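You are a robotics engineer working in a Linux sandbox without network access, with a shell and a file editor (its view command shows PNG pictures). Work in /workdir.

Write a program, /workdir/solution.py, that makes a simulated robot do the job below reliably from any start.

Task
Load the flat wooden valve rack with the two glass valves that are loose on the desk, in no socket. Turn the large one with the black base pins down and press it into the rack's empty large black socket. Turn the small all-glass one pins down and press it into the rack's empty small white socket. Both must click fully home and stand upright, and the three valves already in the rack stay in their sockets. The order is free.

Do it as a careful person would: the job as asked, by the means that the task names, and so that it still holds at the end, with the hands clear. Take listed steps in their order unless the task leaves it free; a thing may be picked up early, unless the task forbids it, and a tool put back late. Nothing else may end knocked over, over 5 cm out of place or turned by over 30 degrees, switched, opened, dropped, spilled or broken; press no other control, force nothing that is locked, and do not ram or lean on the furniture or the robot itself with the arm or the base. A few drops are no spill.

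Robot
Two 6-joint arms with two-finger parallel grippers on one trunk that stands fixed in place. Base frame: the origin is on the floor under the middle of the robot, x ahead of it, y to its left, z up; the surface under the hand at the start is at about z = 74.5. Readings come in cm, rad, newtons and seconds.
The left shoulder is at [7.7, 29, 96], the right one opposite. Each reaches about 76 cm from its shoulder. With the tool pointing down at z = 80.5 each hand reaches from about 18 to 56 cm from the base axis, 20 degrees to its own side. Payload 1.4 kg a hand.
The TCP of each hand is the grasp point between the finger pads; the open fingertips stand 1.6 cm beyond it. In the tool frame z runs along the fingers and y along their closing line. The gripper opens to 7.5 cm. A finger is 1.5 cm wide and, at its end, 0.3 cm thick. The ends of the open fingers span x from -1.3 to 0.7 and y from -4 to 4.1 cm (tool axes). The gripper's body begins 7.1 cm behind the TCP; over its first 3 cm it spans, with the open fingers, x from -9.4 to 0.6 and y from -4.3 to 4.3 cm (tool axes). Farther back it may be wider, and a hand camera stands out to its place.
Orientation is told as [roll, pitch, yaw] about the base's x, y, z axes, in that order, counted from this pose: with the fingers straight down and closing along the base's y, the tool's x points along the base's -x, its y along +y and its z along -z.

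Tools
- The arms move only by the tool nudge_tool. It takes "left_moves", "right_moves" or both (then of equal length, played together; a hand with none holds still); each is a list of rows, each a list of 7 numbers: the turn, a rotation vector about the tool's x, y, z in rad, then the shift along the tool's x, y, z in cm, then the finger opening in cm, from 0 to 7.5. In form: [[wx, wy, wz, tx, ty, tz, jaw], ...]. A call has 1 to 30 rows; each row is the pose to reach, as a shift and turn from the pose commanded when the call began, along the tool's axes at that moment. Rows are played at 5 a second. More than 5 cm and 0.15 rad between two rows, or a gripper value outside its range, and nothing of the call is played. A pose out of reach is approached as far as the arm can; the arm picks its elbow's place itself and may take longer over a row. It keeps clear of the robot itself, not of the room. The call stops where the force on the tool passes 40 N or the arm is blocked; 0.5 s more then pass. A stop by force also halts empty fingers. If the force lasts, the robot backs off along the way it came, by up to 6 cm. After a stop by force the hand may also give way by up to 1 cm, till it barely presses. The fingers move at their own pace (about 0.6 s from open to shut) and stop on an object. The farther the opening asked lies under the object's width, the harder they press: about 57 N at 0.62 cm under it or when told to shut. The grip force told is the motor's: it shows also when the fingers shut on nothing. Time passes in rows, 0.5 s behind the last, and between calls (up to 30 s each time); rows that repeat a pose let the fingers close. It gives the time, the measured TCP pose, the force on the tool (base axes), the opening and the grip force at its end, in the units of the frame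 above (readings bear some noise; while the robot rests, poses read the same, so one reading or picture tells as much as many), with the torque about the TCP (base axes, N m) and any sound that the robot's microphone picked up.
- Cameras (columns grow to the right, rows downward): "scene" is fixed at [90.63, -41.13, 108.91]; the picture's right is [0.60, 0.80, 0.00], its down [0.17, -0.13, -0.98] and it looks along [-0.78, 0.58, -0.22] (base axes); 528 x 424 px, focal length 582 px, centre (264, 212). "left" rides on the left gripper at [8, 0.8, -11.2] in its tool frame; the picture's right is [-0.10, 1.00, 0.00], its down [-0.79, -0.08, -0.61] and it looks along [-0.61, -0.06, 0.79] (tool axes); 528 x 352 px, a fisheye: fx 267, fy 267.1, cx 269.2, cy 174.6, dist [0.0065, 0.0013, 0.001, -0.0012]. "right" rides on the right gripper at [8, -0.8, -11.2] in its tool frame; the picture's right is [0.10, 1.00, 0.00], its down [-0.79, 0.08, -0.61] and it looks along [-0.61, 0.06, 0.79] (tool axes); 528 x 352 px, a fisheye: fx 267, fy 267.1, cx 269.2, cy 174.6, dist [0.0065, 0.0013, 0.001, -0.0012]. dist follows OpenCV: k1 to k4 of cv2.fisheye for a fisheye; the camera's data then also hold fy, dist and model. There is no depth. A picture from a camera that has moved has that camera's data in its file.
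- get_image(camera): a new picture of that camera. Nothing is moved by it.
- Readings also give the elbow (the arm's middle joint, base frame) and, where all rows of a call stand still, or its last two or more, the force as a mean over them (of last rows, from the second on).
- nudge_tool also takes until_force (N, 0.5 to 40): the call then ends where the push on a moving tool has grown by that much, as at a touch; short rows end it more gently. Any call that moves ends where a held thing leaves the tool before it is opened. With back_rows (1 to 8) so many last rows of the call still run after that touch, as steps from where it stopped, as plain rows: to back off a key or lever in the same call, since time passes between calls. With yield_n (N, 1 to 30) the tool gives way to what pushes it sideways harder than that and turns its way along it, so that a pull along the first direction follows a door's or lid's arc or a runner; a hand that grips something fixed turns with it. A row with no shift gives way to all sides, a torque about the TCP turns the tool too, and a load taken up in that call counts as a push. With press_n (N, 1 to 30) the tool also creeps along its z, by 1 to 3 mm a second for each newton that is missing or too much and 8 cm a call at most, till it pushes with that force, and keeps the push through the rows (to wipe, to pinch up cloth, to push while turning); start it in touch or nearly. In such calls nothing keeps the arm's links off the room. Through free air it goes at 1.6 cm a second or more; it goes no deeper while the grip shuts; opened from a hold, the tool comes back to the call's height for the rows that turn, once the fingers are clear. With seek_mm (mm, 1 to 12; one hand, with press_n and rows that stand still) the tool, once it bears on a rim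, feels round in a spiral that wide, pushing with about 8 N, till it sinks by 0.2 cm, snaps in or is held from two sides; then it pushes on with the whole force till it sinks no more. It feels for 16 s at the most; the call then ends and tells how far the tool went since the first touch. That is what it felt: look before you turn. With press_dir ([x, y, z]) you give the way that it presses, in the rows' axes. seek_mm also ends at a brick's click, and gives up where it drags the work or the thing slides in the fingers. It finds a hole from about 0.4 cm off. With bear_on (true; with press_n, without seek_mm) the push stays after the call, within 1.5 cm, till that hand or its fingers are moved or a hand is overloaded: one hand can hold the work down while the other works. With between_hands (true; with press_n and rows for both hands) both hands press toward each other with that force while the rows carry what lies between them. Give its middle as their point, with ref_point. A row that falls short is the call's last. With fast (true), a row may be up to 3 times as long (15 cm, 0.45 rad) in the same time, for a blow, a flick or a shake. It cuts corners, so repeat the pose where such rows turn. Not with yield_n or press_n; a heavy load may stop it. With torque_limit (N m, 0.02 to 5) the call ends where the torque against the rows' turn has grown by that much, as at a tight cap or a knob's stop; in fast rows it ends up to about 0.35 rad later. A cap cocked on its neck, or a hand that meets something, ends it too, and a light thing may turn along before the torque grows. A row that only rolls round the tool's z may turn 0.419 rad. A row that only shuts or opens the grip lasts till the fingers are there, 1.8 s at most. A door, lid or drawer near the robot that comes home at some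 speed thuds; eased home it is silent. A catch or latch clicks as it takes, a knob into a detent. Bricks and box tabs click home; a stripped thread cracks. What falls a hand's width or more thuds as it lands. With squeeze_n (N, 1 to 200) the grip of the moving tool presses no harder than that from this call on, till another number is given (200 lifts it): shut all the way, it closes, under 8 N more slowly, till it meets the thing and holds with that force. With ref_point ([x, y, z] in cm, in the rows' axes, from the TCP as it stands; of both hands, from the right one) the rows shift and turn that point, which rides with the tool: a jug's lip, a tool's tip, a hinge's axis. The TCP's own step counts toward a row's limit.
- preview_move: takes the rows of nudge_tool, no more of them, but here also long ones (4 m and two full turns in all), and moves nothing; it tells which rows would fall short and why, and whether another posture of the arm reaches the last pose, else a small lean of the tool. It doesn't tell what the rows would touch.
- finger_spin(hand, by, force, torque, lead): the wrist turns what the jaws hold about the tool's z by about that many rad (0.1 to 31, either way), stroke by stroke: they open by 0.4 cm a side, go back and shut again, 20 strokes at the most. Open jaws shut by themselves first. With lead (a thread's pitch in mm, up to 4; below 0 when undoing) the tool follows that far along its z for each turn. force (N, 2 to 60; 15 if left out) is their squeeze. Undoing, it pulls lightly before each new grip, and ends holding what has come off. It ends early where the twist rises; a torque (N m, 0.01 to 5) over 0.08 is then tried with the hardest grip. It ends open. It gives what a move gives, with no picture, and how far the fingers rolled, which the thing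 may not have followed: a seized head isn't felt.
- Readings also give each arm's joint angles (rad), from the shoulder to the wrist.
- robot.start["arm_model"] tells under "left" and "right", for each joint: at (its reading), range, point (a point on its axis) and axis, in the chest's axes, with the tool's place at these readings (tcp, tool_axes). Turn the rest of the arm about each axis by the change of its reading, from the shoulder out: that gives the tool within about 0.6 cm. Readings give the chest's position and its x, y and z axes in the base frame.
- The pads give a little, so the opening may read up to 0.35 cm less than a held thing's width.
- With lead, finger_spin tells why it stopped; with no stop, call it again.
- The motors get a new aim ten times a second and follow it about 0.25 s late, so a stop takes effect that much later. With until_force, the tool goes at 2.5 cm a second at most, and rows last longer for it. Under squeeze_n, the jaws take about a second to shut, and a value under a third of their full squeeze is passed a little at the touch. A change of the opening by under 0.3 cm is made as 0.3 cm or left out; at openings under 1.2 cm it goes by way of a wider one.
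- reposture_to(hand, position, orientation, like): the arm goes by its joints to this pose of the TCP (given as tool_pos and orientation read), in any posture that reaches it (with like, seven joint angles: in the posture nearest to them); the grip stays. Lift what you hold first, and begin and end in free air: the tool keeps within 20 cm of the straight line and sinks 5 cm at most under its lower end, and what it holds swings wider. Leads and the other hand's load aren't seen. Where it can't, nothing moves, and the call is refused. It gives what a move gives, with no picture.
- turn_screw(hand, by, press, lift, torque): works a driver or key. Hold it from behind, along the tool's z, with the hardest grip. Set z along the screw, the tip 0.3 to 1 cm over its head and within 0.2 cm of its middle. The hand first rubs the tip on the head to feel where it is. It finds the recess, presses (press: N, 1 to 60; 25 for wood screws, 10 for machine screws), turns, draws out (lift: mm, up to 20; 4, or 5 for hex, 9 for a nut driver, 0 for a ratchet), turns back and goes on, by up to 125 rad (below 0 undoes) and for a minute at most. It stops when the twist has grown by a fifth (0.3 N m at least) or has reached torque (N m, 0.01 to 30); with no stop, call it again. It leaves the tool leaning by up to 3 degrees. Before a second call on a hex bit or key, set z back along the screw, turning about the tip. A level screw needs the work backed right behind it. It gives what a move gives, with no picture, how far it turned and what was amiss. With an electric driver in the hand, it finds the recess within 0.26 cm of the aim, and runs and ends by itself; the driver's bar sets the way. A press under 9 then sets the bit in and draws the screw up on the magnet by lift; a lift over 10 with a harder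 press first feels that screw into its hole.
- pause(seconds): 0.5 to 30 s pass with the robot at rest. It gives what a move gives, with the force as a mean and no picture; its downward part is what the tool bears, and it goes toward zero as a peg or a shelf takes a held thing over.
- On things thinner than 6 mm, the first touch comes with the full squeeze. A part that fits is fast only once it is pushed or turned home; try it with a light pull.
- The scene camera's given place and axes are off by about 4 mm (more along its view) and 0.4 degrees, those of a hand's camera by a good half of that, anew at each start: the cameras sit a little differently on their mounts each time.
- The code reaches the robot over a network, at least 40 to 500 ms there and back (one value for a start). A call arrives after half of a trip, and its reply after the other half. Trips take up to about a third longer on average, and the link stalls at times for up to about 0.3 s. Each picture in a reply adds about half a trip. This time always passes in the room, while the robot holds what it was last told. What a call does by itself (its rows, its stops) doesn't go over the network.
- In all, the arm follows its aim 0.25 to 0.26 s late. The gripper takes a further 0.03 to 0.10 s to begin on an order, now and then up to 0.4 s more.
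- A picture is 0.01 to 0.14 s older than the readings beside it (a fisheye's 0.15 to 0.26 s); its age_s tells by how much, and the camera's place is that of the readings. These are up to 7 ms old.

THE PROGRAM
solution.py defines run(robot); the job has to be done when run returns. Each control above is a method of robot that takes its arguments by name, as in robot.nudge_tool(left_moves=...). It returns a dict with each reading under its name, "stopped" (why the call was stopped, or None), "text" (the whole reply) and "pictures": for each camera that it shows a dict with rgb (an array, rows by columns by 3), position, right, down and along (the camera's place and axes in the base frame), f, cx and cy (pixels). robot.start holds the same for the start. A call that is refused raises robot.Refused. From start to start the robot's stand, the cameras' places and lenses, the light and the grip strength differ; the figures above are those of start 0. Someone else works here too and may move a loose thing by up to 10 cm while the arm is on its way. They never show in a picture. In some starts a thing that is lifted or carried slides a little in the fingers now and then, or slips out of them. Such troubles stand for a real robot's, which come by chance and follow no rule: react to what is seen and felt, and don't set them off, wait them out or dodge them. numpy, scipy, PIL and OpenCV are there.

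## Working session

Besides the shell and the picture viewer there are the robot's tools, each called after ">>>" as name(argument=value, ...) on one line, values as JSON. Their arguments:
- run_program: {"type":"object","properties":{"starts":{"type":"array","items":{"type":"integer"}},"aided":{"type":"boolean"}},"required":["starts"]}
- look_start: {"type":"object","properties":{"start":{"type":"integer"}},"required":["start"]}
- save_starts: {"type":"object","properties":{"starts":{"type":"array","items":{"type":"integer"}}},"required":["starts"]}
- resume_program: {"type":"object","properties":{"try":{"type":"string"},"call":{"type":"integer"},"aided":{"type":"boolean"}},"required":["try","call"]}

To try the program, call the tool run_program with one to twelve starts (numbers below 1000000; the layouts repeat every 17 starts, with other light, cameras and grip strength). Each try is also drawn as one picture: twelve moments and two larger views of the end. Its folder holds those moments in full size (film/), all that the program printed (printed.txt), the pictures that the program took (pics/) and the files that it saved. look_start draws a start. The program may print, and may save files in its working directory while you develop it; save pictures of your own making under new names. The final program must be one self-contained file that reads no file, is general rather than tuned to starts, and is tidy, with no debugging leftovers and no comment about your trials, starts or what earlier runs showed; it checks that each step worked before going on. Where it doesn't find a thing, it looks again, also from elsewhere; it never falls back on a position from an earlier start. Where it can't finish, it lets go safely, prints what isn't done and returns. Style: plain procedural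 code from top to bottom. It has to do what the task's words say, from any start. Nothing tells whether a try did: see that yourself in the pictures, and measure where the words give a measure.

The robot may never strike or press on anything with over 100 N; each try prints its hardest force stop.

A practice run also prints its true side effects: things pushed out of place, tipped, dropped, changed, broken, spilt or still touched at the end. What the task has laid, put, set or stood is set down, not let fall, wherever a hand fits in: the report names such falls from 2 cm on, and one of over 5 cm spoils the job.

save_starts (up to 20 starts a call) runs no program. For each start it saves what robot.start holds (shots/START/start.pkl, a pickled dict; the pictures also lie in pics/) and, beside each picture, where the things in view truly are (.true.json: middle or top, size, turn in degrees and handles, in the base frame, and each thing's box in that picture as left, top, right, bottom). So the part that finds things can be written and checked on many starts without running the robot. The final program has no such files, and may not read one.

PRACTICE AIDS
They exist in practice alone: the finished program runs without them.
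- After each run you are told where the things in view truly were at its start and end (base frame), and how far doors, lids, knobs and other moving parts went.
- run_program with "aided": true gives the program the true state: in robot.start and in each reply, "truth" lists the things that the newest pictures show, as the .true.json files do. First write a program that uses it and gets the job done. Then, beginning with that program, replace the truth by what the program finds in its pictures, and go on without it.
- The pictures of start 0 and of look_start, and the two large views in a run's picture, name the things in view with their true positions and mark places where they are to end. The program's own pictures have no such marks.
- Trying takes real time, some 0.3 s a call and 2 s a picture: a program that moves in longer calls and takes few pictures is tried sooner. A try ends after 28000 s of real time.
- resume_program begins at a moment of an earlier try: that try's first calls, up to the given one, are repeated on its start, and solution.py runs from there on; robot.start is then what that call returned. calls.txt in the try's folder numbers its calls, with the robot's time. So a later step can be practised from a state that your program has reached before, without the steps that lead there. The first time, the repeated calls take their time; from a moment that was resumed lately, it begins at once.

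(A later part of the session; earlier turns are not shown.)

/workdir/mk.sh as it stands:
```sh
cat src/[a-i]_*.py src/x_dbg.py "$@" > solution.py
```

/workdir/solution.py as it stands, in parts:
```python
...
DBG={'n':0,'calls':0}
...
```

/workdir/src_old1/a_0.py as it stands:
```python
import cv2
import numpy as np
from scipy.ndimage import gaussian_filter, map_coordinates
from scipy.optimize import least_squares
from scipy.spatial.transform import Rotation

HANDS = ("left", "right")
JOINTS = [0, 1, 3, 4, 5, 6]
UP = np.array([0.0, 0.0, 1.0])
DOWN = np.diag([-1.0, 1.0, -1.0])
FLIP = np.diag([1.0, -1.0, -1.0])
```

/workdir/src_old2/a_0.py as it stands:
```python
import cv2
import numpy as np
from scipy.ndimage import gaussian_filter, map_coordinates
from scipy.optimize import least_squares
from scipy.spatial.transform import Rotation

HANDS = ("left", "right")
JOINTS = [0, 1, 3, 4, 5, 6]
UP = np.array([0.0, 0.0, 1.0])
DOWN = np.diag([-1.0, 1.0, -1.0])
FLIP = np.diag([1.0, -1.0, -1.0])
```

```bash
cd /workdir; cat src/e_sock.py src/f_valve.py src/g_plan.py
```

```text
# ---------------------------------------------------------------- finding the sockets

def seen_from_above(views, points):
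    """The pictures laid onto level points and averaged."""
    total, weights = 0, 1e-9
    for view in views:
        pixels, offset = project(view, points), view["c"] - points
        weight = sample(view["free"], pixels) * unit(offset)[..., 2] ** 4 / (offset ** 2).sum(-1)
        total, weights = total + sample(view["rgb"], pixels) * weight[..., None], weights + weight
    return (total / weights[..., None]).astype(np.float32)


def socket_outline(kind, camera, tops):
    """Points on the rim and round the near side of the foot of sockets, with their normals as a camera sees them."""
    outward = circle(1, heading_of(camera - tops[0]) + np.r_[np.arange(0, 360, 20), np.arange(-80, 81, 20)])
    points = tops[:, None] + kind["socket_radius"] * outward - kind["socket_height"] * np.outer(np.arange(27) >= 18, UP)
    return points, unit(np.cross(np.cross(UP, outward), camera - points))


def socket_score(kind, views, poses, blur):
    """How well a socket's outline and its ring of brass contacts show at each of the poses (x, y, z, heading)."""
    pitch = kind["pins"][1] - kind["pins"][0]
    angles = poses[:, 3:] + kind["pins"]
    spots = np.stack([circle(kind["ring"] * scale, angles + shift)
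                      for scale, shift in ((1, 0), (1, pitch / 2), (1, -pitch / 2), (0.66, 0), (1.34, 0))])
    total, weights = np.zeros(len(poses)), 1e-9
    for view in views:
        offset = view["c"] - poses[0, :3]
        if sample(view["free"], project(view, poses[0, :3] + circle(kind["ring"], kind["pins"]))).all():
            channel = view["rgb"][..., :2].mean(2) if kind["dark"] else -view["rgb"][..., 2]
            values = sample(cv2.GaussianBlur(channel, (0, 0), 0.6 + blur / 2), project(view, poses[:, None, :3] + spots))
            contrast = values[0] - values[1:].mean(0)
            edges = edge_score(view, *socket_outline(kind, view["c"], poses[:, :3]), blur)[0].mean(1)
            weight = max(unit(offset)[2], 0) / (offset @ offset)
            total += weight * ((np.sign(contrast) * np.sqrt(np.abs(contrast))).mean(1) + 4 * edges)
            weights += weight
    return total / weights


def fit_socket(kind, views, start, spread):
    """The socket's top (x, y, z), its heading and its score, near a first guess."""
    def score(poses, blur):
        return socket_score(kind, views, poses, blur) - 0.05 * (((poses - start) / spread) ** 2).sum(1)

    pose = best_of(lambda poses: score(poses, 1.5), start, spread, rounds=5, count=1000)[0]
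    pose, best = best_of(lambda poses: score(poses, 0), pose, np.minimum(spread, [0.1, 0.1, 0.1, 12]), rounds=10)
    headings = pose + np.outer(np.r_[0, kind["pins"]], [0, 0, 0, 1])
    return headings[socket_score(kind, views, headings, 0).argmax()], best


def find_socket(kind, views):
    """The best empty socket of this kind at the rack's height, or None."""
    cell, height = 0.1, state["desk"] + kind["socket_top"]
    x, y = np.meshgrid(np.arange(35, 63, cell), np.arange(-30, 40, cell), indexing="ij")
    blue = np.log(seen_from_above(views, np.stack([x, y, height + 0 * x], -1)) + 20)
    flat = blue.mean(2) if kind["dark"] else -blue[..., 2]
    r = np.hypot(*(np.indices((45, 45)) - 22)) * cell
    pattern = (r > kind["socket_radius"]) + (0.5 if kind["dark"] else 0.3) * (np.abs(r - kind["ring"]) < 0.15)
    match = cv2.matchTemplate(np.pad(flat, 22, "edge"), (pattern - pattern.mean()).astype(np.float32), cv2.TM_CCORR)
    fits = []
    for _ in range(6):
        i, j = np.unravel_index(match.argmax(), match.shape)
        match[max(i - 15, 0):i + 15, max(j - 15, 0):j + 15] = match.min()
        fits.append(fit_socket(kind, views, [x[i, j], y[i, j], height, 0], [0.15, 0.15, 0.1, 12]))
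    pose, score = max(fits, key=lambda fit: fit[1])
    log("socket", pose, np.array([f[1] for f in fits])) #DBG
    return pose if score > 3.5 else None



# ---------------------------------------------------------------- finding the valves

def outline(kind, camera, middles, axes):
    """Points on the outlines of valves (middles, axes toward the pins) as a camera sees them, with their normals."""
    tops, axes = (middles - axes * kind["length"] / 2)[:, None], axes[:, None]
    side = unit(np.cross(axes, tops - camera))
    along = np.linspace(kind["rounding"][0], kind["body"] - kind["rounding"][1], 16)[:, None]
    radius = np.where(along > kind["shoulder"], kind["foot"], kind["radius"])
    points = [tops + along * axes + sign * radius * side for sign in (-1, 1)]
    normals = [sign * side + 0 * along for sign in (-1, 1)]
    arc = np.radians(np.linspace(20, 160, 9))[:, None]
    for end, sign in ((0, -1), (-1, 1)):
        middle, rounding = tops + along[end] * axes, kind["rounding"][end]
        normal = np.cos(arc) * side + sign * np.sin(arc) * unit(np.cross(middle - camera, side))
        across = unit(normal - (normal * axes).sum(-1, keepdims=True) * axes)
        points.append(middle + (radius[end] - rounding) * across + rounding * normal)
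        normals.append(normal)
    return np.concatenate(points, 1), np.concatenate(normals, 1)


def outline_scores(kind, views, middles, axes, blur):
    """For each picture, valve and point of its outline: how well an edge shows there, and whether it is in sight."""
    return np.stack([np.multiply(edge_score(view, *outline(kind, view["c"], middles, axes), blur), view.get("sight", 1))
                     for view in views], 1)


def evidence(kind, views, middles, axes, blur=0):
    """How surely each of many valves is there: both of its sides and ends must show in all pictures."""
    scores, seen = outline_scores(kind, views, middles, axes, blur)
    found, seen = (np.add.reduceat(values, [0, 16, 32, 41], -1) for values in (np.clip(scores, 0, 0.8), seen))
    logs = (seen * np.log((found + 0.3) / (seen + 1.5))).sum((0, 2))
    return np.exp((logs - 4) / (seen.sum((0, 2)) + 1))


def fit_valve(kind, views, valve, spread):
    """The valve's ends and the evidence for it, near a first guess. The spread is that of its middle and of its axis."""
    middle, axis, spread = valve.mean(0), axis_of(valve), np.array(spread)

    def score(changes, blur):
        total, seen = outline_scores(kind, views, middle + changes[:, :3], unit(axis + changes[:, 3:]), blur).sum((1, 3))
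        return total / (seen + 20) - 0.006 * ((changes / spread) ** 2).sum(1)

    rough = best_of(lambda changes: score(changes, 1.5), np.zeros(6), spread, rounds=6, count=500)[0]
    change = best_of(lambda changes: score(changes, 0), rough, 0.3 * spread, rounds=10)[0]
    middle, axis = middle + change[:3], unit(axis + change[3:])
    return middle + np.outer([-0.5, 0.5], axis) * kind["length"], evidence(kind, views, middle[None], axis[None])[0]


def desk_spread(valve, shift):
    """The spread of a valve that stands or lies on the desk."""
    swing = 0.005 if axis_of(valve)[2] > 0.7 else 0.3 * shift
    return [shift, shift, 0.1, swing, swing, 0.01]


def odd_votes(views, points):
    """How much each point stands out from the wood around it, over all pictures."""
    total, seen = 0, 1
    for view in views:
        image = cv2.GaussianBlur(view["rgb"], (0, 0), 0.8)
        change = np.log(image + 25) - np.log(cv2.medianBlur(image.astype(np.uint8), 61) + np.float32(25))
        odd = np.clip(np.linalg.norm(change - 0.6 * change.mean(2, keepdims=True), axis=2) / 0.12 - 0.3, 0, 1)
        pixels = project(view, points)
        total += sample(cv2.GaussianBlur(odd, (0, 0), 1.5) * view["free"], pixels)
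        seen += sample(view["free"], pixels)
    return total / seen


def find_valve(kind, views):
    """The ends of the loose valve of this kind, on its head or on its side, or None."""
    random = np.random.default_rng(0)
    x, y = np.meshgrid(np.arange(20, 62, 0.25), np.arange(-38, 42, 0.25), indexing="ij")
    cells = np.stack([x, y, state["desk"] + 0 * x], -1)
    for lying in (False, True):
        heights = [kind["foot"]] if lying else np.linspace(1, kind["body"], 5)
        votes = odd_votes(views, np.stack([cells + height * UP for height in heights])).mean(0)
        peaks = (votes - cv2.GaussianBlur(votes, (0, 0), 12) > 0.12) & (ground(cells, 0) <= state["desk"])
        spots = cells[cv2.dilate(peaks.astype(np.uint8), np.ones((5, 5))) > 0]
        if not len(spots):
            continue
        if lying:
            middles = random.choice(spots, 30000) + kind["foot"] * UP
            axes = circle(1, random.uniform(0, 360, len(middles)))
        else:
            middles = spots + kind["length"] / 2 * UP
            axes = np.tile(UP, (len(middles), 1))
        scores, fits = evidence(kind, views, middles, axes, 1.5), []
        for _ in range(4):
            k = scores.argmax()
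            scores[(np.linalg.norm(middles - middles[k], axis=1) < 1.5) & (axes @ axes[k] > 0.9)] = -1
            valve = middles[k] + np.outer([-0.5, 0.5], axes[k]) * kind["length"]
            fits.append(fit_valve(kind, views, valve, desk_spread(valve, 0.4)))
        valve, score = max(fits, key=lambda fit: fit[1])
        log('find',kind['name'],lying,len(spots),valve.mean(0),axis_of(valve),np.array([f[1] for f in fits])) #DBG
        if score > 0.45:
            return valve
    return None


# ---------------------------------------------------------------- planning

def reach_margin(hand, R, p, back):
    """How far the joints stay from their ends at a pose and at `back` cm behind it."""
    return np.minimum(inverse(hand, R, p)[1], inverse(hand, R, p - back * R[..., 2])[1])


def press_heading(hand, kind):
    """The heading for pressing: along the arm, as far as the valves beside the socket allow."""
    outward = state["sockets"][kind["name"]][:3] - forward(hand, read_joints(hand))[2][0]
    square = heading_of(rack_axes()[1])
    return np.clip(heading_of(outward), square - 38, square + 38)


def press_margin(hand, kind, lean):
    """How well a hand that holds the valve by its head at this lean reaches the socket."""
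    places = state["sockets"][kind["name"]][:3] + np.outer(kind["length"] - kind["head_grip"] + np.array([-1, 4]), UP)
    return inverse(hand, leaning(press_heading(hand, kind), lean), places)[1].min()


def press_lean(hand, kind):
    """The least lean at which a hand reaches the socket with ease, or None."""
    return next((lean for lean in range(22, 44, 3) if press_margin(hand, kind, lean) > 0.6), None)


def grasp(kind, valve, end, roll, lean):
    """The tool's pose for taking a valve by one end ("head" or "foot")."""
    axis = axis_of(valve)
    R = axes_along(axis if end == "foot" else -axis) @ leaning(roll, lean)
    return R, valve[0] + (kind[end + "_grip"] - 0.4 * (abs(lean) > 60 and end == "foot")) * axis


def desk_grasp(kind, valve, *choice):
    """The same, drawn back so that the fingertips stay off the desk."""
    R, p = grasp(kind, valve, *choice)
    lowest = (np.vstack(hand_parts(2 * kind["foot"] + 2)[:2]) @ R.T + p)[:, 2].min()
    return R, p - R[:, 2] * np.clip(state["desk"] + 0.35 - lowest, 0, 1.2)


def plan_pick(kind, valve, opening):
    """The hand, end, roll and lean that take a loose valve with the most room, so that it can be brought home."""
    points, options = hand_points(opening), []
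    leans = {hand: press_lean(hand, kind) for hand in HANDS}
    for end, roll, lean in product(("foot", "head"), range(0, 360, 15), (20, 35, 62, 75, 90, -62, -75, -90)):
        R, p = desk_grasp(kind, valve, end, roll, lean)
        if R[2, 2] > -0.7 or abs(R[2, 1]) > 0.1:
            continue
        room = sum(headroom(points @ R.T + p, margin) > 0.1 for margin in (0.3, 1.5, 3.0))
        for hand in HANDS:
            margin, last_lean = reach_margin(hand, R, p, 8), leans[OTHER[hand] if end == "foot" else hand]
            if room and last_lean and margin > 0.08:
                merit = min(margin, 0.4) + 0.1 * room - 0.003 * abs(lean) - 0.03 * last_lean - 0.3 * (end == "head")
                options.append((merit - 0.03 * np.abs(inverse(hand, R, p)[0][5]), hand, end, roll, lean))
    if not options:
        raise Setback("no hand can get at it")
    log('pick',*max(options)) #DBG
    return max(options)[1:]


def held_end(kind):
    return "head" if -state["held"][0] @ axis_of(state["held"]) < kind["body"] / 2 else "foot"


def plan_handover(kind, giver, end):
    """A low pose for the giver, and the taker's grasp of the given end in the giver's tool frame."""
    taker, width = OTHER[giver], 2 * kind["radius"]
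    own = cKDTree(np.vstack([hand_points(width + extra, 0.4) for extra in (0, 2)]))
    other = np.vstack([hand_points(width + extra, 0.4) for extra in (0, 2.5)])
    lean = (press_lean(taker, kind) or 30) if end == "head" else 20
    grasps = [grasp(kind, state["held"], end, roll, lean) for roll in range(0, 360, 10)]
    gaps = np.array([own.query(other @ R.T + p, distance_upper_bound=0.8)[0].min(initial=0.8) for R, p in grasps])
    log('gaps',''.join(str(int(10*g)) for g in gaps),lean) #DBG
    random, count, points, options = np.random.default_rng(state["setbacks"]), 60000, hand_points(5.0), []
    Rs = Rotation.from_quat(random.normal(size=(count, 4))).as_matrix()
    ps = random.uniform([28, -12, state["desk"] + 10], [42, 16, state["desk"] + 28], (count, 3))
    margins = reach_margin(giver, Rs, ps, 7)
    Rs, ps, margins = Rs[margins > 0.12], ps[margins > 0.12], margins[margins > 0.12]
    for gap, (R, p) in zip(gaps, grasps):
        if gap < gaps.max() - 0.15:
            continue
        Rt, pt = Rs @ R, ps + Rs @ p
        both = np.minimum(margins, reach_margin(taker, Rt, pt, 9))
        downward = -Rt[:, 2] @ unit([0, 0, 8] - CAMERA.mean(0))
        merits = np.minimum(both, 0.25) + gap + 0.5 * np.minimum(downward, 0.6) - 0.01 * ps[:, 2]
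        for k in np.argsort(-merits)[:40]:
            placed = np.vstack([points @ Rs[k].T + ps[k], points @ Rt[k].T + pt[k]])
            if both[k] > 0.12 and headroom(placed, 4.0) > 3:
                options.append((merits[k], Rs[k], ps[k], R, p))
                break
    if not options:
        raise Setback("the hands cannot meet")
    return max(options, key=lambda option: option[0])[1:]


def plan_viewpoint(hand, target, heading, keep_off):
    """The pose with the nearest view of a target from about this heading, clear of the desk and of some points."""
    options = []
    for yaw, lean, y, z in product(range(-60, 61, 10), (35, 42, 50, 58), range(-9, 10, 3), (6, 8, 10, 13, 16, 20)):
        R = leaning(heading + yaw, lean)
        sight = R @ ([2, y, z] - CAMERA.mean(0))
        slope = np.degrees(np.arcsin(-unit(sight)[2]))
        cost = np.linalg.norm(sight) + 0.25 * abs(heading_of(sight) - heading) + 0.3 * abs(slope - 29) + 0.1 * abs(y)
        options.append((cost, R, target - R @ [2, y, z]))
    points, others = hand_points(7.5), cKDTree(keep_off)
    for _, R, p in sorted(options, key=lambda option: option[0]):
        placed = points @ R.T + p
        if reach_margin(hand, R, p, 5) > 0.1 and headroom(placed, 1.5) > 2 and others.query(placed)[0].min() > 2.5:
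            return R, p
    raise Setback("the free hand cannot get a view of the socket")


def upright(heading, tip):
    """The tool's pose that holds the valve pins down with their tip at a point."""
    R = leaning(heading, 0) @ align(axis_of(state["held"]), UP)
    return R, tip - R @ state["held"][1]
```

```bash
cd /workdir; cat src/h_insert.py src/i_steps.py src/x_dbg.py; cat y_drop.py src/y_drop.py 2>/dev/null
```

```text
# ---------------------------------------------------------------- pressing a valve in

def held_valve():
    R, p = true_pose(state["holder"])
    return state["held"] @ R.T + p


def hold(hand, valve):
    """Notes where a valve is in a hand; the pads keep it midway between them."""
    R, p = true_pose(hand)
    state["holder"], state["held"] = hand, (valve - p) @ R * [1, 0, 1]


def look_at(kind, hand):
    """A hand's picture. If the other hand holds the valve, it tells what the nearer finger hides of its outline."""
    view = look(hand)
    if state["holder"] == OTHER[hand]:
        (R, p), valve = true_pose(OTHER[hand]), held_valve()
        fingers = [part @ R.T + p for part in hand_parts(2 * kind["radius"])[:2]]
        nearer = min(fingers, key=lambda part: np.linalg.norm(part.mean(0) - view["c"]))
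        hull = cv2.convexHull(project(view, nearer).astype(np.float32))
        pixels = project(view, outline(kind, view["c"], valve.mean(0)[None], axis_of(valve)[None])[0][0])
        view["sight"] = np.array([cv2.pointPolygonTest(hull, tuple(pixel), True) < -2 for pixel in pixels])
    return view


def descend(hand, heading, tip):
    """Brings the pins down to a point. Each joint makes its last turn the same way every time, so that friction
    and play repeat, and what is left of them is trimmed out of the next try."""
    steps = [(0.8, 0), (1.4, 0.5), (1.4, 1), (1.4, 1), (1.3, 0.5), (1.0, 0.2), (0.7, 0), (0.45, 0), (0.25, 0), (0.1, 0), (0, 0)]
    goals = [as_read(hand, *upright(heading, tip + height * UP)) + share * WIND_UP for height, share in steps]
    drive(hand, [goal + state["trim"] for goal in goals])
    state["trim"] = np.clip(state["trim"] + goals[-1] - read_joints(hand), -0.015, 0.015)
    log('    descend',held_valve()[1]-tip,'trim',np.degrees(state['trim'])) #DBG
    return held_valve()[1]


def line_up(kind, hand, heading, empty):
    """Holds the valve over its socket and measures both, with its own hand's camera and the other's from the side.
    The empty side picture, without the valve, is taken off so that the glass stands out."""
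    views = []
    for attempt in range(4):
        socket = state["sockets"][kind["name"]]
        descend(hand, heading, socket[:3] + 3 * UP)
        own, side = look(hand), look_at(kind, OTHER[hand])
        socket, score = fit_socket(kind, [own], socket, [0.4, 0.4, 0.15, 3])
        seen, side_score = fit_socket(kind, [dict(side)], socket, [0.6, 0.6, 0.6, 3])
        log('  anchors',socket-state["sockets"][kind["name"]],score,seen-socket,side_score) #DBG
        if min(score, side_score) < 4:
            raise Lost("its socket is no longer where it was seen")
        ray = unit(seen[:3] - side["c"])
        side.update(backdrop=backdrop(side, empty), c=side["c"] + np.cross(ray, np.cross(socket[:3] - seen[:3], ray)))
        R, p = true_pose(hand)
        views = views[-2:] + [dict(view, R=R.T @ view["R"], c=(view["c"] - p) @ R) for view in (own, side)]
        before = state["held"] - np.outer([0.5, -0.5], [0, 1, 0]) * (state["held"][0, 1] - state["held"][1, 1])
        held, sure = fit_valve(kind, views, before, [0.35, 0.12, 0.35, 0.05, 0.004, 0.05])
        log('  lined',held-before,np.degrees(R@axis_of(held))[:2],sure,'mid',held.mean(0)@R.T+p-socket[:3],truth_of(kind)) #DBG
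        state["held"], state["sockets"][kind["name"]] = held, socket
        if attempt and np.abs(held - before).max() < 0.2:
            break


def press(kind, hand, heading, spot):
    """Sets the pins down on a spot and, as long as they sink, presses ever harder and rocks the valve a little
    until it clicks. False if the pins only stand on the socket's top."""
    def goal(height, rock=np.eye(3)):
        tip = np.r_[spot[:2], height]
        R, p = upright(heading, tip)
        return as_read(hand, rock @ R, tip + rock @ (p - tip)) + state["trim"]

    drive(hand, [goal(spot[2] + height) for height in (0.25, 0.1, -0.05, -0.2, -0.35, -0.6, -0.9)])
    first = max(held_valve()[1, 2], spot[2] - 0.35)
    log('    touch',held_valve()[1]-spot) #DBG
    rocks = [turn(vector) for vector in circle(np.radians(1.0), np.arange(0, 360, 60))] + [np.eye(3)]
    for force in (5, 9, 12, 15, 18, 21, 24, 26):
        drive(hand, [goal(held_valve()[1, 2], rock) for rock in rocks], force)
        sunk = first - held_valve()[1, 2]
        log('    press',force,held_valve()[1]-spot,sunk,truth_of(state['kind'])) #DBG
        if state["clicked"] or sunk < kind["sinking"].get(force, -1):
            break
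    for share in (0.5, 0.2, 0):
        drive(hand, [goal(held_valve()[1, 2] + 0.1)], share * force)
    return force > max(kind["sinking"])


def press_in(kind, hand, heading, empty):
    """Tries spot after spot, each time where the hole is likeliest to be after the misses so far."""
    x, y = np.meshgrid(*[np.arange(-0.6, 0.61, 0.02)] * 2)
    offsets, untried = np.stack([x, y, 0 * x], -1).reshape(-1, 3), np.ones(x.shape)
    state["trim"] = np.zeros(6)
    for _ in range(5):
        line_up(kind, hand, heading, empty)
        spots, untried = state["sockets"][kind["name"]][:3] + offsets, untried ** 0.6
        for _ in range(5):
            spot = spots[cv2.GaussianBlur(untried / (1 + (x * x + y * y) / 0.22 ** 2) ** 2, (0, 0), 3).argmax()]
            for _ in range(3):
                landed = descend(hand, heading, spot + 0.4 * UP)
                if np.linalg.norm((landed - spot)[:2]) < 0.07:
                    break
            log('   spot',spot-state["sockets"][kind["name"]][:3],landed-state["sockets"][kind["name"]][:3]) #DBG
            entered = press(kind, hand, heading, spot)
            if state["clicked"]:
                return
            if entered:
                break
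            untried *= 1 - 0.9 * np.exp(-(np.linalg.norm((spots - landed)[:, :2], axis=1).reshape(x.shape) / 0.11) ** 4)
    raise Setback("it did not click into its socket")


# ---------------------------------------------------------------- the steps

def search(kind):
    """Surveys the desk with the free hands, from other places each time, until a valve and its socket are found."""
    for _ in range(3):
        shift = SURVEY_SHIFTS[state["surveys"] % len(SURVEY_SHIFTS)]
        views = [view for hand in HANDS if hand != state["holder"] for view in survey(hand, shift)]
        shared = calibrate(state["views"] + views, (40, 10, 6))
        log('shared',shared) #DBG
        state["views"], state["surveys"] = state["views"] or views, state["surveys"] + 1
        sockets = {other["name"]: find_socket(other, views) for other in KINDS if other not in state["home"]}
        if any(socket is None for socket in sockets.values()):
            continue
        for other in state["home"]:
            sockets[other["name"]] = state["sockets"][other["name"]] + sockets[kind["name"]] - state["sockets"][kind["name"]]
        state["sockets"], state["loose"] = sockets, {}
        for other in KINDS:
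            if other not in state["home"] and not (other is kind and state["holder"]):
                valve = find_valve(other, views)
                state["loose"].update({} if valve is None else {other["name"]: valve})
        if state["holder"] or kind["name"] in state["loose"]:
            return True
    return False


def reach_for(kind, hand, valve, spread, pose_for, opening):
    """Measures a valve from both sides of a grasp and once more from close by, and brings the fingers round it."""
    set_jaw(hand, 7.5)
    R, p = pose_for(valve)
    views = []
    for aside in (-5, 5, 0):
        place = p + R @ [0, aside, -8]
        if not aside or inverse(hand, R, place)[1] > 0.03:
            travel(hand, R, place)
            views.append(look_at(kind, hand))
    for back in (3.5, 0):
        old = valve #DBG
        valve, sure = fit_valve(kind, views, valve, spread)
        log('  near',(valve-old)@R,len(views),sure,valve.mean(0)) #DBG
        if sure < 0.33:
            raise Lost("it is not where it was expected")
        R, p = pose_for(valve)
        state["jaw"][hand] = 7.5 if back else opening
        move(hand, R, p - back * R[:, 2], step=1.2, within=0.3 if back else 0.15)
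        if back:
            views, spread = [look_at(kind, hand)], np.minimum(spread, [0.12] * 3 + [0.015] * 3)
    return valve


def grips(kind, hand, end):
    """Whether the fingers are shut on the valve's full width, less what the pads give."""
    return abs(state["reading"][hand + "_opening"] - 2 * kind["radius" if end == "head" else "foot"] + 0.1) < 0.2


def pick_up(kind):
    """Takes a loose valve by one end and lifts it."""
    valve, opening = state["loose"][kind["name"]], 2 * kind["foot"] + 3
    hand, end, roll, lean = plan_pick(kind, state["loose"].pop(kind["name"]), opening)
    valve = reach_for(kind, hand, valve, desk_spread(valve, 0.6), lambda seen: desk_grasp(kind, seen, end, roll, lean), opening)
    set_jaw(hand, 0, squeeze_n=30)
    if not grips(kind, hand, end):
        raise Lost("the fingers did not close on it")
    hold(hand, valve)
    R, p = true_pose(hand)
    move(hand, R, p + 4 * UP, step=1.5)


def hand_over(kind):
    """Passes the valve to the other hand, which takes it by its free end."""
    giver = state["holder"]
    taker, end = OTHER[giver], "head" if held_end(kind) == "foot" else "foot"
    Rg, pg, R, _ = plan_handover(kind, giver, end)
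    log('handover',pg,Rg@axis_of(state['held']),reach_margin(giver,Rg,pg,6)) #DBG
    travel(giver, Rg, pg)
    R, offered = true_pose(giver)[0] @ R, held_valve()

    def pose_for(valve):
        return align(axis_of(offered), axis_of(valve)) @ R, valve[0] + kind[end + "_grip"] * axis_of(valve)

    valve = reach_for(kind, taker, offered, [0.6] * 3 + [0.05] * 3, pose_for, 2 * kind["foot"] + 2.5)
    set_jaw(taker, 0, squeeze_n=50)
    if not grips(kind, taker, end):
        raise Setback("the other hand did not get hold of it")
    hold(taker, valve)
    set_jaw(giver, 2 * kind["foot"] + 2)
    back_off(giver, 7)
    state["jaw"][giver] = 7.5
    park(giver)


def insert(kind):
    """Carries the valve to its socket and presses it home, while the other hand looks on."""
    hand, socket = state["holder"], state["sockets"][kind["name"]]
    heading, square = press_heading(hand, kind), heading_of(rack_axes()[1])
    R, p = upright(heading, socket[:3])
    side = np.clip(heading + 70 * SIDE[hand], square - 45, square + 45)
    before = 4 * UP - circle(9, np.array(heading))
    way = np.vstack([carried_points(hand) @ R.T + p + offset for offset in (0, 4 * UP, before)])
    viewpoint = plan_viewpoint(OTHER[hand], socket[:3] + 2 * UP, side, way)
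    travel(hand, R, p + before)
    travel(OTHER[hand], *viewpoint)
    empty = look(OTHER[hand])
    if fit_socket(kind, [empty], socket, [0.6, 0.6, 0.6, 3])[1] < 4:
        raise Lost("its socket is no longer where it was seen")
    move(hand, R, p + 4 * UP)
    press_in(kind, hand, heading, empty)


def let_go(kind):
    hand, state["holder"] = state["holder"], None
    set_jaw(hand, 2 * kind["foot"] + 1.5)
    back_off(hand, 4)


def set_down(kind):
    """Stands or lays the held valve on a free spot of the desk, whichever keeps the hand more upright."""
    hand, axis = state["holder"], axis_of(state["held"])
    lying = abs(axis[2]) < 0.6
    R = DOWN @ align(axis, unit(axis * ([1, 1, 0] if lying else UP)))
    spots = np.array([(x, SIDE[hand] * y, state["desk"]) for x in (35, 30) for y in (8, 16, 24, 0)])
    middle = spots[ground(spots, 6).argmin()] + UP * (kind["foot"] if lying else kind["length"] / 2)
    p = middle - R @ state["held"].mean(0)
    travel(hand, R, p + 3 * UP)
    move(hand, R, p, step=0.5, within=0.15)
    state["loose"][kind["name"]] = held_valve()
    let_go(kind)


def ready_to_insert(kind):
    """Whether the valve is held well by its head, at a lean at which this hand can press it in."""
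    axis, lean = axis_of(state["held"]), press_lean(state["holder"], kind)
    return bool(lean) and held_end(kind) == "head" and abs(np.degrees(np.arctan2(axis[0], axis[2])) - lean) < 18


def load(kind):
    """Brings one valve home, going on from wherever a setback has left it."""
    lost, state["clicked"] = kind["name"] not in state["loose"], False
    for _ in range(6):
        try:
            withdraw()
            if lost and not search(kind):
                print(f"The {kind['name']} or its socket cannot be found.")
                return
            if not state["holder"]:
                pick_up(kind)
            for _ in range(2):
                if not ready_to_insert(kind):
                    hand_over(kind)
            insert(kind)
            state["home"].append(kind)
            return
        except (Setback, state["robot"].Refused) as setback:
            print(f"Setback with the {kind['name']}: {setback}.")
            log('SETBACK',setback) #DBG
            state["setbacks"] += 1
            lost = isinstance(setback, Lost) or not state["holder"]


def clear_hands(kind):
    """Lets go of the valve, in its socket or else on the desk, and takes the hands away."""
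    for _ in range(3):
        try:
            if state["holder"] and kind in state["home"]:
                let_go(kind)
            withdraw()
            if not state["holder"]:
                return
            set_down(kind)
        except (Setback, state["robot"].Refused) as setback:
            print(f"Setback in letting go of the {kind['name']}: {setback}.")


def report():
    """Takes a last look at the rack and tells what is done and what is not."""
    for kind in KINDS:
        if kind not in state["home"]:
            print(f"Not done: the {kind['name']} is not in its socket.")
            continue
        socket = state["sockets"][kind["name"]][:3]
        seated = socket + np.outer([kind["body"], kind["body"] - kind["length"]], UP)
        fits = [fit_valve(kind, [view], seated, [0.3, 0.3, 0.1, 0.02, 0.02, 0.01]) for view in state["last views"]]
        log('  seated',*[((v-seated).mean(0),round(s,2)) for v,s in fits]) #DBG
        standing = max((sure for _, sure in fits), default=0) > 0.35
        print(f"The {kind['name']} clicked home" + (" and stands upright." if standing else ", but is not seen there."))


def run(robot):
    state.update(robot=robot, reading=robot.start, model=robot.start["arm_model"], desk=DESK_HEIGHT,
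                 chest=np.array(robot.start["chest position"]), sockets={}, loose={}, holder=None, clicked=False,
                 views=[], surveys=0, setbacks=0, home=[])
    state.update(errors={hand: np.zeros(18) for hand in HANDS}, lead={hand: np.zeros(6) for hand in HANDS},
                 aim={hand: read_joints(hand) for hand in HANDS}, jaw={hand: 7.5 for hand in HANDS}, goal={})
    begin(robot) #DBG
    for kind in KINDS:
        DBG['watch']='power valve' if kind is LARGE else 'driver valve';state['kind']=kind #DBG
        if not state["holder"]:
            load(kind)
            clear_hands(kind)
    state["last views"] = []
    if state["home"]:
        middle = np.mean(list(state["sockets"].values()), 0)
        for hand in HANDS:
            travel(hand, leaning(-15 * SIDE[hand], 15), np.array([middle[0] - 13, middle[1] + 14 * SIDE[hand], 95]))
            state["last views"].append(look(hand))
    report()


import pickle,os,time
np.set_printoptions(precision=2,suppress=True,linewidth=170)
DBG={'n':0,'calls':0}
def log(*a): print(*[('%.2f'%x if isinstance(x,(float,np.floating)) else str(x).replace('\n','')) for x in a],file=open('log.txt','a'))
def trace(hand,options,moves):
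    pickle.dump((hand,options,moves,{k:v for k,v in state['reading'].items() if k!='pictures'}),open('moves.pkl','ab'))
    r=state['reading'];R,p=true_pose(hand);DBG['calls']+=1
    extra=[l for l in r['text'].split('\n') if not l.startswith(('clock','left_','right_','chest','left joints','right joints'))]
    tv=[(t['centre'],t['tilt']) for t in r.get('truth') or [] if t['name']==DBG.get('watch')]
    log('#%d %s t=%.0f'%(DBG['calls'],hand[0],r['clock']),p,'F',r[hand+'_wrist_force'],'j',r[hand+'_opening'],options or '',*tv,*extra)
def look(hand,tag='v'):
    r=state['robot'].get_image(camera=hand);DBG['n']+=1;DBG['calls']+=1
    d=dict(r['pictures'][hand]);d['read']={k:v for k,v in state['reading'].items() if k not in('pictures','arm_model')};d['truth']=r.get('truth');d['cam']=hand
    d['state']={k:state[k] for k in state if k not in('robot','reading','model','views','last views')}
    import inspect;tag=[f.function for f in inspect.stack()[1:4] if f.function[0]!='<' and f.function!='look_at'][0]
    pickle.dump(d,open('s%03d_%s_%s.pkl'%(DBG['n'],hand,tag),'wb'))
    log('#%d look'%DBG['calls'],DBG['n'],hand,tag)
    return make_view(hand,d)
def begin(robot):
    pickle.dump(robot.start,open('start.pkl','wb'))

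def truth_of(kind):
    T={t['name']:t for t in state['reading'].get('truth') or []}
    t=T.get('power valve' if kind['dark'] else 'driver valve');s=T.get('right octal rack socket' if kind['dark'] else 'right noval rack socket')
    return 'T%s %s'%(np.array(t['centre'])-s['centre']-[0,0,kind['socket_height']/2],t['tilt']) if t and s else ''
_ho=hand_over
def hand_over(kind):
    if not DBG.get('dropped'+kind['name']):
        DBG['dropped'+kind['name']]=1
        h=state['holder'];rng=np.random.default_rng(int(abs(state['robot'].start['left_tool_pos'][0])*1000)+kind['dark'])
        R,p=true_pose(h);ax=R[:,1]
        R2=turn(ax*np.radians(-25))@R
        move(h,R2,p+[-3,0,-2.5])
        set_jaw(h,5)
    return _ho(kind)
def hand_over(kind,_h=hand_over):
    first=not DBG.get('dropped'+kind['name'])
    if first:
        DBG['dropped'+kind['name']]=1
        h=state['holder'];R,p=true_pose(h)
        move(h,turn(R[:,1]*np.radians(-25))@R,p+[-2,0,-2.5])
        set_jaw(h,5);set_jaw(h,0)
    return _ho(kind)
```

```bash
cd /workdir; cat > src/a_0.py.new <<'EOF'
"""Loads the valve rack with the two loose valves.

The hand cameras are first calibrated on the desk's grain. Each valve is then picked up by its pin end and passed to
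the other hand, which takes it by the head and turns it pins down. Both cameras line it up over its socket; it is
set down on spot after spot until the pins sink, and pressed until it clicks.
"""
EOF
(cat src/a_0.py.new; sed -n '7,$p' src/a_0.py) > /tmp/a0 && mv /tmp/a0 src/a_0.py; rm src/a_0.py.new; head -12 src/a_0.py
cat > fin.sh <<'EOF'
cat src/[a-i]_*.py | grep -v '#DBG' | python -c "
import sys,re
s=sys.stdin.read()
s=re.sub(r'\n{4,}','\n\n\n',s).rstrip()+'\n'
open('solution.py','w').write(s)"
python -m py_compile solution.py; wc -l solution.py
EOF
sh fin.sh; grep -n "DBG\|log(\|trace" solution.py | grep -v "np.log"; awk 'length>125' solution.py | wc -l
```

```text
"""Loads the valve rack with the two loose valves.

The hand cameras are first calibrated on the desk's grain. Each valve is then picked up by its pin end and passed to
the other hand, which takes it by the head and turns it pins down. Both cameras line it up over its socket; it is
set down on spot after spot until the pins sink, and pressed until it clicks.
"""

from itertools import product

import cv2
import numpy as np
from scipy.ndimage import maximum_filter1d
1169 solution.py
2
```

>>> run_program(starts=[17,18,19])

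```text
start 17: the program ran to its end; ended at 496 s after 199 calls; force stops 0; side effects: none; picture: runs/031_start17/film.png
truly, at the start (base frame, cm): right octal rack socket middle [53.0, 5.0, 77.5], turned -90.0 degrees; right noval rack socket middle [53.5, -6.0, 77.1], turned -90.0 degrees; driver valve middle [38.0, -12.0, 77.3], turned -90.0 degrees; power valve middle [38.0, 2.0, 79.2], turned -90.0 degrees; glass fuse middle [48.7, 1.0, 77.9], turned -90.0 degrees; paint brush middle [52.0, 44.0, 75.3], turned -82.0 degrees; spare preamp valve middle [53.5, -0.5, 79.8], turned -90.0 degrees; dummy load middle [55.7, -34.0, 78.1], turned -90.0 degrees; valve rack middle [51.5, 5.0, 75.6], turned -90.0 degrees; lid middle [62.5, 36.0, 85.3], turned -80.0 degrees; spare rectifier valve middle [53.0, 11.0, 81.5], turned -90.0 degrees; speaker plug middle [47.8, -42.0, 75.2], turned -177.0 degrees; glass beaker middle [58.0, 25.5, 80.0], turned -90.0 degrees; spare power valve middle [53.0, 17.0, 81.7], turned -90.0 degrees; alcohol bottle middle [62.5, 36.0, 80.1], turned -80.0 degrees; amplifier plug middle [65.5, -22.8, 79.3], turned -90.0 degrees
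truly, at the end (base frame, cm): right octal rack socket middle [53.0, 5.0, 77.5], turned -90.0 degrees; right noval rack socket middle [53.5, -6.0, 77.1], turned -90.0 degrees; spare power valve middle [53.0, 17.0, 81.7], turned -90.0 degrees; spare rectifier valve middle [53.0, 11.0, 81.5], turned -90.0 degrees; power valve middle [53.0, 5.0, 81.7], turned 45.0 degrees; driver valve middle [53.7, -5.9, 79.8], turned 141.0 degrees; glass fuse middle [48.7, 1.0, 77.9], turned -90.0 degrees; valve rack middle [51.5, 5.0, 75.6], turned -90.0 degrees; spare preamp valve middle [53.5, -0.5, 79.8], turned -90.0 degrees; glass beaker middle [58.0, 25.5, 80.0], turned -90.0 degrees; valve tester switch middle [66.4, 15.0, 82.3], turned to -12.0 degrees (shut -12.0, open 12.0); valve type knob middle [66.1, 7.0, 82.9], turned to -0.0 degrees (shut -50.0, open 100.0); dummy load middle [55.7, -34.0, 78.1], turned -90.0 degrees; amplifier plug middle [65.5, -22.8, 79.3], turned -90.0 degrees; bench outlet switch middle [65.9, -15.0, 78.4], turned to -12.0 degrees (shut -12.0, open 12.0); test button middle [66.7, -4.5, 82.2], slid to -0.0 (shut 0.0, open 0.2)
truly, parts that move: valve type knob turns from -50 (shut) to 100 (open) degrees: -0 at the start, -0 to -0 on the way, -0 at the end; test button slides from 0 (shut) to 2 (open) mm: -0 at the start, -0 to -0 on the way, -0 at the end; valve tester switch turns from -12 (shut) to 12 (open) degrees: -12 at the start, -12 to -12 on the way, -12 at the end; bench outlet switch turns from -12 (shut) to 12 (open) degrees: -12 at the start, -12 to -12 on the way, -12 at the end
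The large valve clicked home and stands upright.
The small valve clicked home and stands upright.

start 18: the program ran to its end; ended at 323 s after 151 calls; force stops 0; side effects: none; picture: runs/031_start18/film.png
truly, at the start (base frame, cm): right octal rack socket middle [53.0, 15.0, 77.5], turned -90.0 degrees; right noval rack socket middle [53.5, 4.0, 77.1], turned -90.0 degrees; driver valve middle [38.0, -2.0, 77.3], turned -90.0 degrees; power valve middle [38.0, 12.0, 79.2], turned -90.0 degrees; blackened fuse middle [48.7, 6.5, 77.9], turned -90.0 degrees; spare preamp valve middle [53.5, 9.5, 79.8], turned -90.0 degrees; paint brush middle [52.0, 54.0, 75.3], turned -82.0 degrees; dummy load middle [55.7, -24.0, 78.1], turned -90.0 degrees; valve rack middle [51.5, 15.0, 75.6], turned -90.0 degrees; spare power valve middle [53.0, 27.0, 81.7], turned -90.0 degrees; speaker plug middle [47.8, -32.0, 75.2], turned -177.0 degrees; lid middle [62.5, 46.0, 85.3], turned -80.0 degrees; spare rectifier valve middle [53.0, 21.0, 81.5], turned -90.0 degrees; glass beaker middle [58.0, 35.5, 80.0], turned -90.0 degrees; amplifier plug middle [65.5, -12.8, 79.3], turned -90.0 degrees; alcohol bottle middle [62.5, 46.0, 80.1], turned -80.0 degrees
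truly, at the end (base frame, cm): right octal rack socket middle [53.0, 15.0, 77.5], turned -90.0 degrees; right noval rack socket middle [53.5, 4.0, 77.1], turned -90.0 degrees; spare rectifier valve middle [53.0, 21.0, 81.5], turned -90.0 degrees; spare power valve middle [53.0, 27.0, 81.7], turned -90.0 degrees; power valve middle [53.0, 15.0, 81.7], turned 59.0 degrees; driver valve middle [53.5, 4.0, 79.7], turned 52.0 degrees; blackened fuse middle [48.7, 6.5, 77.9], turned -90.0 degrees; valve rack middle [51.5, 15.0, 75.6], turned -90.0 degrees; spare preamp valve middle [53.5, 9.5, 79.8], turned -90.0 degrees; glass beaker middle [58.0, 35.5, 80.0], turned -90.0 degrees; valve tester switch middle [66.4, 25.0, 82.3], turned to -12.0 degrees (shut -12.0, open 12.0); valve type knob middle [66.1, 17.0, 82.9], turned to -0.0 degrees (shut -50.0, open 100.0); dummy load middle [55.7, -24.0, 78.1], turned -90.0 degrees; amplifier plug middle [65.5, -12.8, 79.3], turned -90.0 degrees; bench outlet switch middle [65.9, -5.0, 78.4], turned to -12.0 degrees (shut -12.0, open 12.0); test button middle [66.7, 5.5, 82.2], slid to -0.0 (shut 0.0, open 0.2)
truly, parts that move: valve type knob turns from -50 (shut) to 100 (open) degrees: -0 at the start, -0 to -0 on the way, -0 at the end; test button slides from 0 (shut) to 2 (open) mm: -0 at the start, -0 to -0 on the way, -0 at the end; valve tester switch turns from -12 (shut) to 12 (open) degrees: -12 at the start, -12 to -12 on the way, -12 at the end; bench outlet switch turns from -12 (shut) to 12 (open) degrees: -12 at the start, -12 to -12 on the way, -12 at the end
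The large valve clicked home and stands upright.
The small valve clicked home and stands upright.

start 19: the program ran to its end; ended at 312 s after 141 calls; force stops 0; side effects: none; picture: runs/031_start19/film.png
truly, at the start (base frame, cm): right octal rack socket middle [53.0, 10.0, 77.5], turned -90.0 degrees; right noval rack socket middle [53.5, -1.0, 77.1], turned -90.0 degrees; driver valve middle [38.0, -7.0, 77.3], turned -90.0 degrees; power valve middle [38.0, 7.0, 79.2], turned -90.0 degrees; spare rectifier valve middle [53.0, 16.0, 81.5], turned -90.0 degrees; spare power valve middle [53.0, 22.0, 81.7], turned -90.0 degrees; glass fuse middle [48.7, 6.0, 77.9], turned -90.0 degrees; spare preamp valve middle [53.5, 4.5, 79.8], turned -90.0 degrees; valve rack middle [51.5, 10.0, 75.6], turned -90.0 degrees; glass beaker middle [58.0, 30.5, 80.0], turned -90.0 degrees; valve type knob middle [66.1, 12.0, 82.9], turned to -0.0 degrees (shut -50.0, open 100.0); dummy load middle [55.7, -29.0, 78.1], turned -90.0 degrees; valve tester switch middle [66.4, 20.0, 82.3], turned to -12.0 degrees (shut -12.0, open 12.0); speaker plug middle [47.8, -37.0, 75.2], turned -177.0 degrees; lid middle [62.5, 41.0, 85.3], turned -80.0 degrees; amplifier plug middle [65.5, -17.8, 79.3], turned -90.0 degrees
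truly, at the end (base frame, cm): right octal rack socket middle [53.0, 10.0, 77.5], turned -90.0 degrees; right noval rack socket middle [53.5, -1.0, 77.1], turned -90.0 degrees; spare power valve middle [53.0, 22.0, 81.7], turned -90.0 degrees; spare rectifier valve middle [53.0, 16.0, 81.5], turned -90.0 degrees; power valve middle [53.0, 10.0, 81.7], turned 34.0 degrees; driver valve middle [53.5, -1.0, 79.7], turned 173.0 degrees; glass fuse middle [48.7, 6.0, 77.9], turned -90.0 degrees; valve rack middle [51.5, 10.0, 75.6], turned -90.0 degrees; spare preamp valve middle [53.5, 4.5, 79.8], turned -90.0 degrees; glass beaker middle [58.0, 30.5, 80.0], turned -90.0 degrees; valve tester switch middle [66.4, 20.0, 82.3], turned to -12.0 degrees (shut -12.0, open 12.0); valve type knob middle [66.1, 12.0, 82.9], turned to -0.0 degrees (shut -50.0, open 100.0); dummy load middle [55.7, -29.0, 78.1], turned -90.0 degrees; amplifier plug middle [65.5, -17.8, 79.3], turned -90.0 degrees; bench outlet switch middle [65.9, -10.0, 78.4], turned to -12.0 degrees (shut -12.0, open 12.0); test button middle [66.7, 0.5, 82.2], slid to -0.0 (shut 0.0, open 0.2)
truly, parts that move: valve type knob turns from -50 (shut) to 100 (open) degrees: -0 at the start, -0 to -0 on the way, -0 at the end; valve tester switch turns from -12 (shut) to 12 (open) degrees: -12 at the start, -12 to -12 on the way, -12 at the end; test button slides from 0 (shut) to 2 (open) mm: -0 at the start, -0 to -0 on the way, -0 at the end; bench outlet switch turns from -12 (shut) to 12 (open) degrees: -12 at the start, -12 to -12 on the way, -12 at the end
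The large valve clicked home and stands upright.
The small valve clicked home and stands upright.
```

View /workdir/runs/031_start17/film.png

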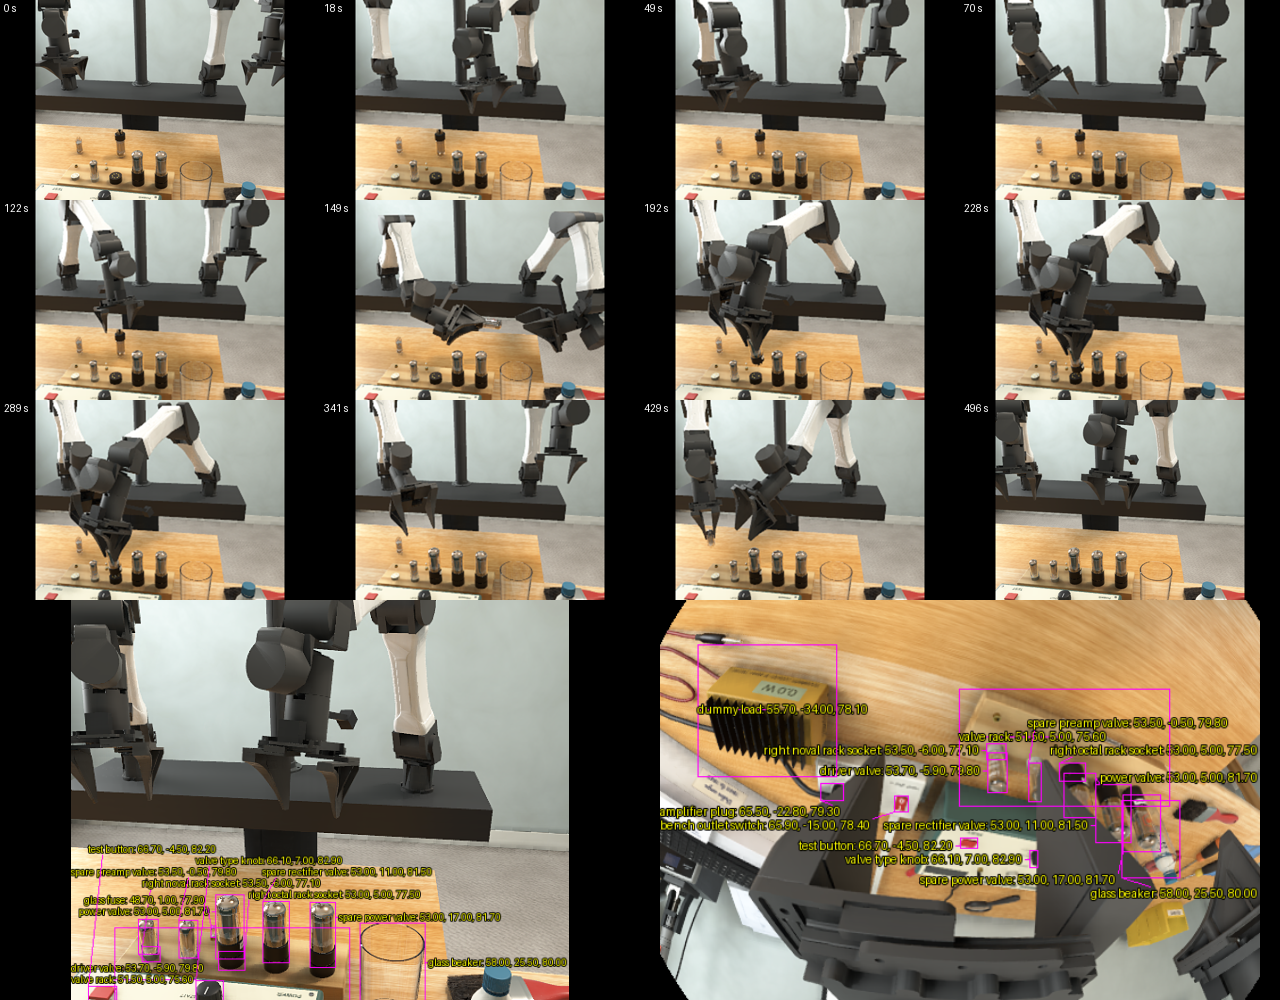

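```bash
cd /workdir; ls runs/031_start17 runs/031_start17/film; ls runs/031_start17/pics | tail -8; tail -50 runs/031_start17/calls.txt | cut -c1-200; cat runs/031_start17/printed.txt
```

```text
runs/031_start17:
calls.txt
film
film.png
pics
printed.txt
solution.py

runs/031_start17/film:
00_0s.png
01_18s.png
02_49s.png
03_70s.png
04_122s.png
05_149s.png
06_192s.png
07_228s.png
08_289s.png
09_341s.png
10_429s.png
11_496s.png
212_right.json
212_right.png
213_left.json
213_left.png
234_left.json
234_left.png
236_right.json
236_right.png
150 373.6 s nudge_tool
151 376.4 s nudge_tool
152 378.6 s nudge_tool
153 384.1 s nudge_tool
154 385.7 s nudge_tool
155 391.5 s nudge_tool
156 391.9 s get_image
157 394.3 s nudge_tool
158 394.7 s get_image
159 396.8 s nudge_tool
160 397.2 s get_image
161 400.3 s nudge_tool
162 400.8 s get_image
163 403.2 s nudge_tool
164 404.8 s nudge_tool
165 407.1 s nudge_tool
166 408.8 s nudge_tool
167 411.6 s nudge_tool
168 417.3 s nudge_tool
169 424.3 s nudge_tool
170 429.1 s nudge_tool
171 429.5 s get_image
172 432.4 s nudge_tool
173 435.7 s nudge_tool
174 436.1 s get_image
175 436.8 s get_image
176 440.8 s nudge_tool
177 441.2 s get_image
178 441.8 s get_image
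179 445.9 s nudge_tool
180 449.4 s nudge_tool
181 451.9 s nudge_tool
182 454.5 s nudge_tool
183 457.1 s nudge_tool
184 459.7 s nudge_tool
185 462.3 s nudge_tool
186 464.9 s nudge_tool
187 466.2 s nudge_tool
188 467.8 s nudge_tool
189 469.2 s nudge_tool
190 471.0 s nudge_tool
191 473.2 s nudge_tool
192 475.8 s nudge_tool
193 480.3 s nudge_tool
194 482.9 s nudge_tool
195 487.4 s nudge_tool
196 490.8 s nudge_tool
197 491.2 s get_image
198 494.8 s nudge_tool
199 495.3 s get_image
The large valve clicked home and stands upright.
The small valve clicked home and stands upright.
```

```bash
cd /workdir; python -c "
from PIL import Image
import glob
a=Image.open('runs/031_start17/film/11_496s.png');print(a.size)
b=Image.open('runs/031_start17/pics/236_right.png');c=Image.open('runs/031_start17/pics/234_left.png')
W,H=a.size
o=Image.new('RGB',(1400,900))
o.paste(a.crop((int(W*.08),int(H*.68),int(W*.6),H)).resize((1000,490),Image.LANCZOS),(0,0))
o.paste(b.crop((250,90,450,220)).resize((630,410),Image.LANCZOS),(0,490))
o.paste(c.crop((60,90,260,220)).resize((630,410),Image.LANCZOS),(640,490))
o.save('v/a.png')"; for r in 027 028 029; do for d in runs/${r}_start*; do echo $d $(grep -h "snap" $d/log.txt | wc -l) ; grep -h "seated\|  press" $d/log.txt | tail -1 | cut -c1-150; done; done
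```

```text
(640, 400)
runs/027_start0 2
  seated [[ 0.29 -0.09 -0.24] [ 0.29 -0.18 -0.23]] 0.51
runs/027_start1 2
  seated [[ 0.09 -0.29 -0.15] [-0.09  0.03 -0.14]] 0.57
runs/027_start2 2
  seated [[ 0.36  0.19 -0.3 ] [ 0.37 -0.04 -0.29]] 0.48
runs/028_start3 1
  seated [[-0.07  0.13  0.33] [ 0.3   0.08  0.34]] 0.44
runs/028_start4 2
  seated [[-0.16  0.15 -0.16] [-0.11  0.18 -0.16]] 0.54
runs/028_start5 2
  seated [[ 0.01 -0.05  0.36] [-0.18 -0.22  0.37]] 0.44
runs/028_start6 2
  seated [[-0.16 -0.3   0.18] [-0.11 -0.42  0.18]] 0.52
runs/028_start7 2
  seated [[ 0.01  0.38 -0.11] [ 0.05  0.37 -0.11]] 0.53
runs/028_start8 2
  seated [[-0.17 -0.32  0.24] [-0.21 -0.28  0.24]] 0.45
runs/029_start10 2
    press 15 [-0.4   0.07 -1.09] 0.97 T[-0.1   0.    2.15] 2
runs/029_start11 2
    press 18 [-0.29  0.03 -0.9 ] 1.00 T[0.4  0.2  2.25] 10
runs/029_start12 2
    press 18 [-0.5   0.15 -1.1 ] 1.12 T[0.1  0.   2.15] 1
runs/029_start13 2
    press 18 [-0.61  0.04 -1.37] 1.27 T[0.   0.   2.15] 1
runs/029_start3 2
    press 18 [-0.34 -0.15 -0.87] 0.95 T[0.1  0.1  2.15] 3
runs/029_start9 2
    press 18 [-0.31 -0.01 -1.12] 1.04 T[0.2  0.1  2.25] 6
```

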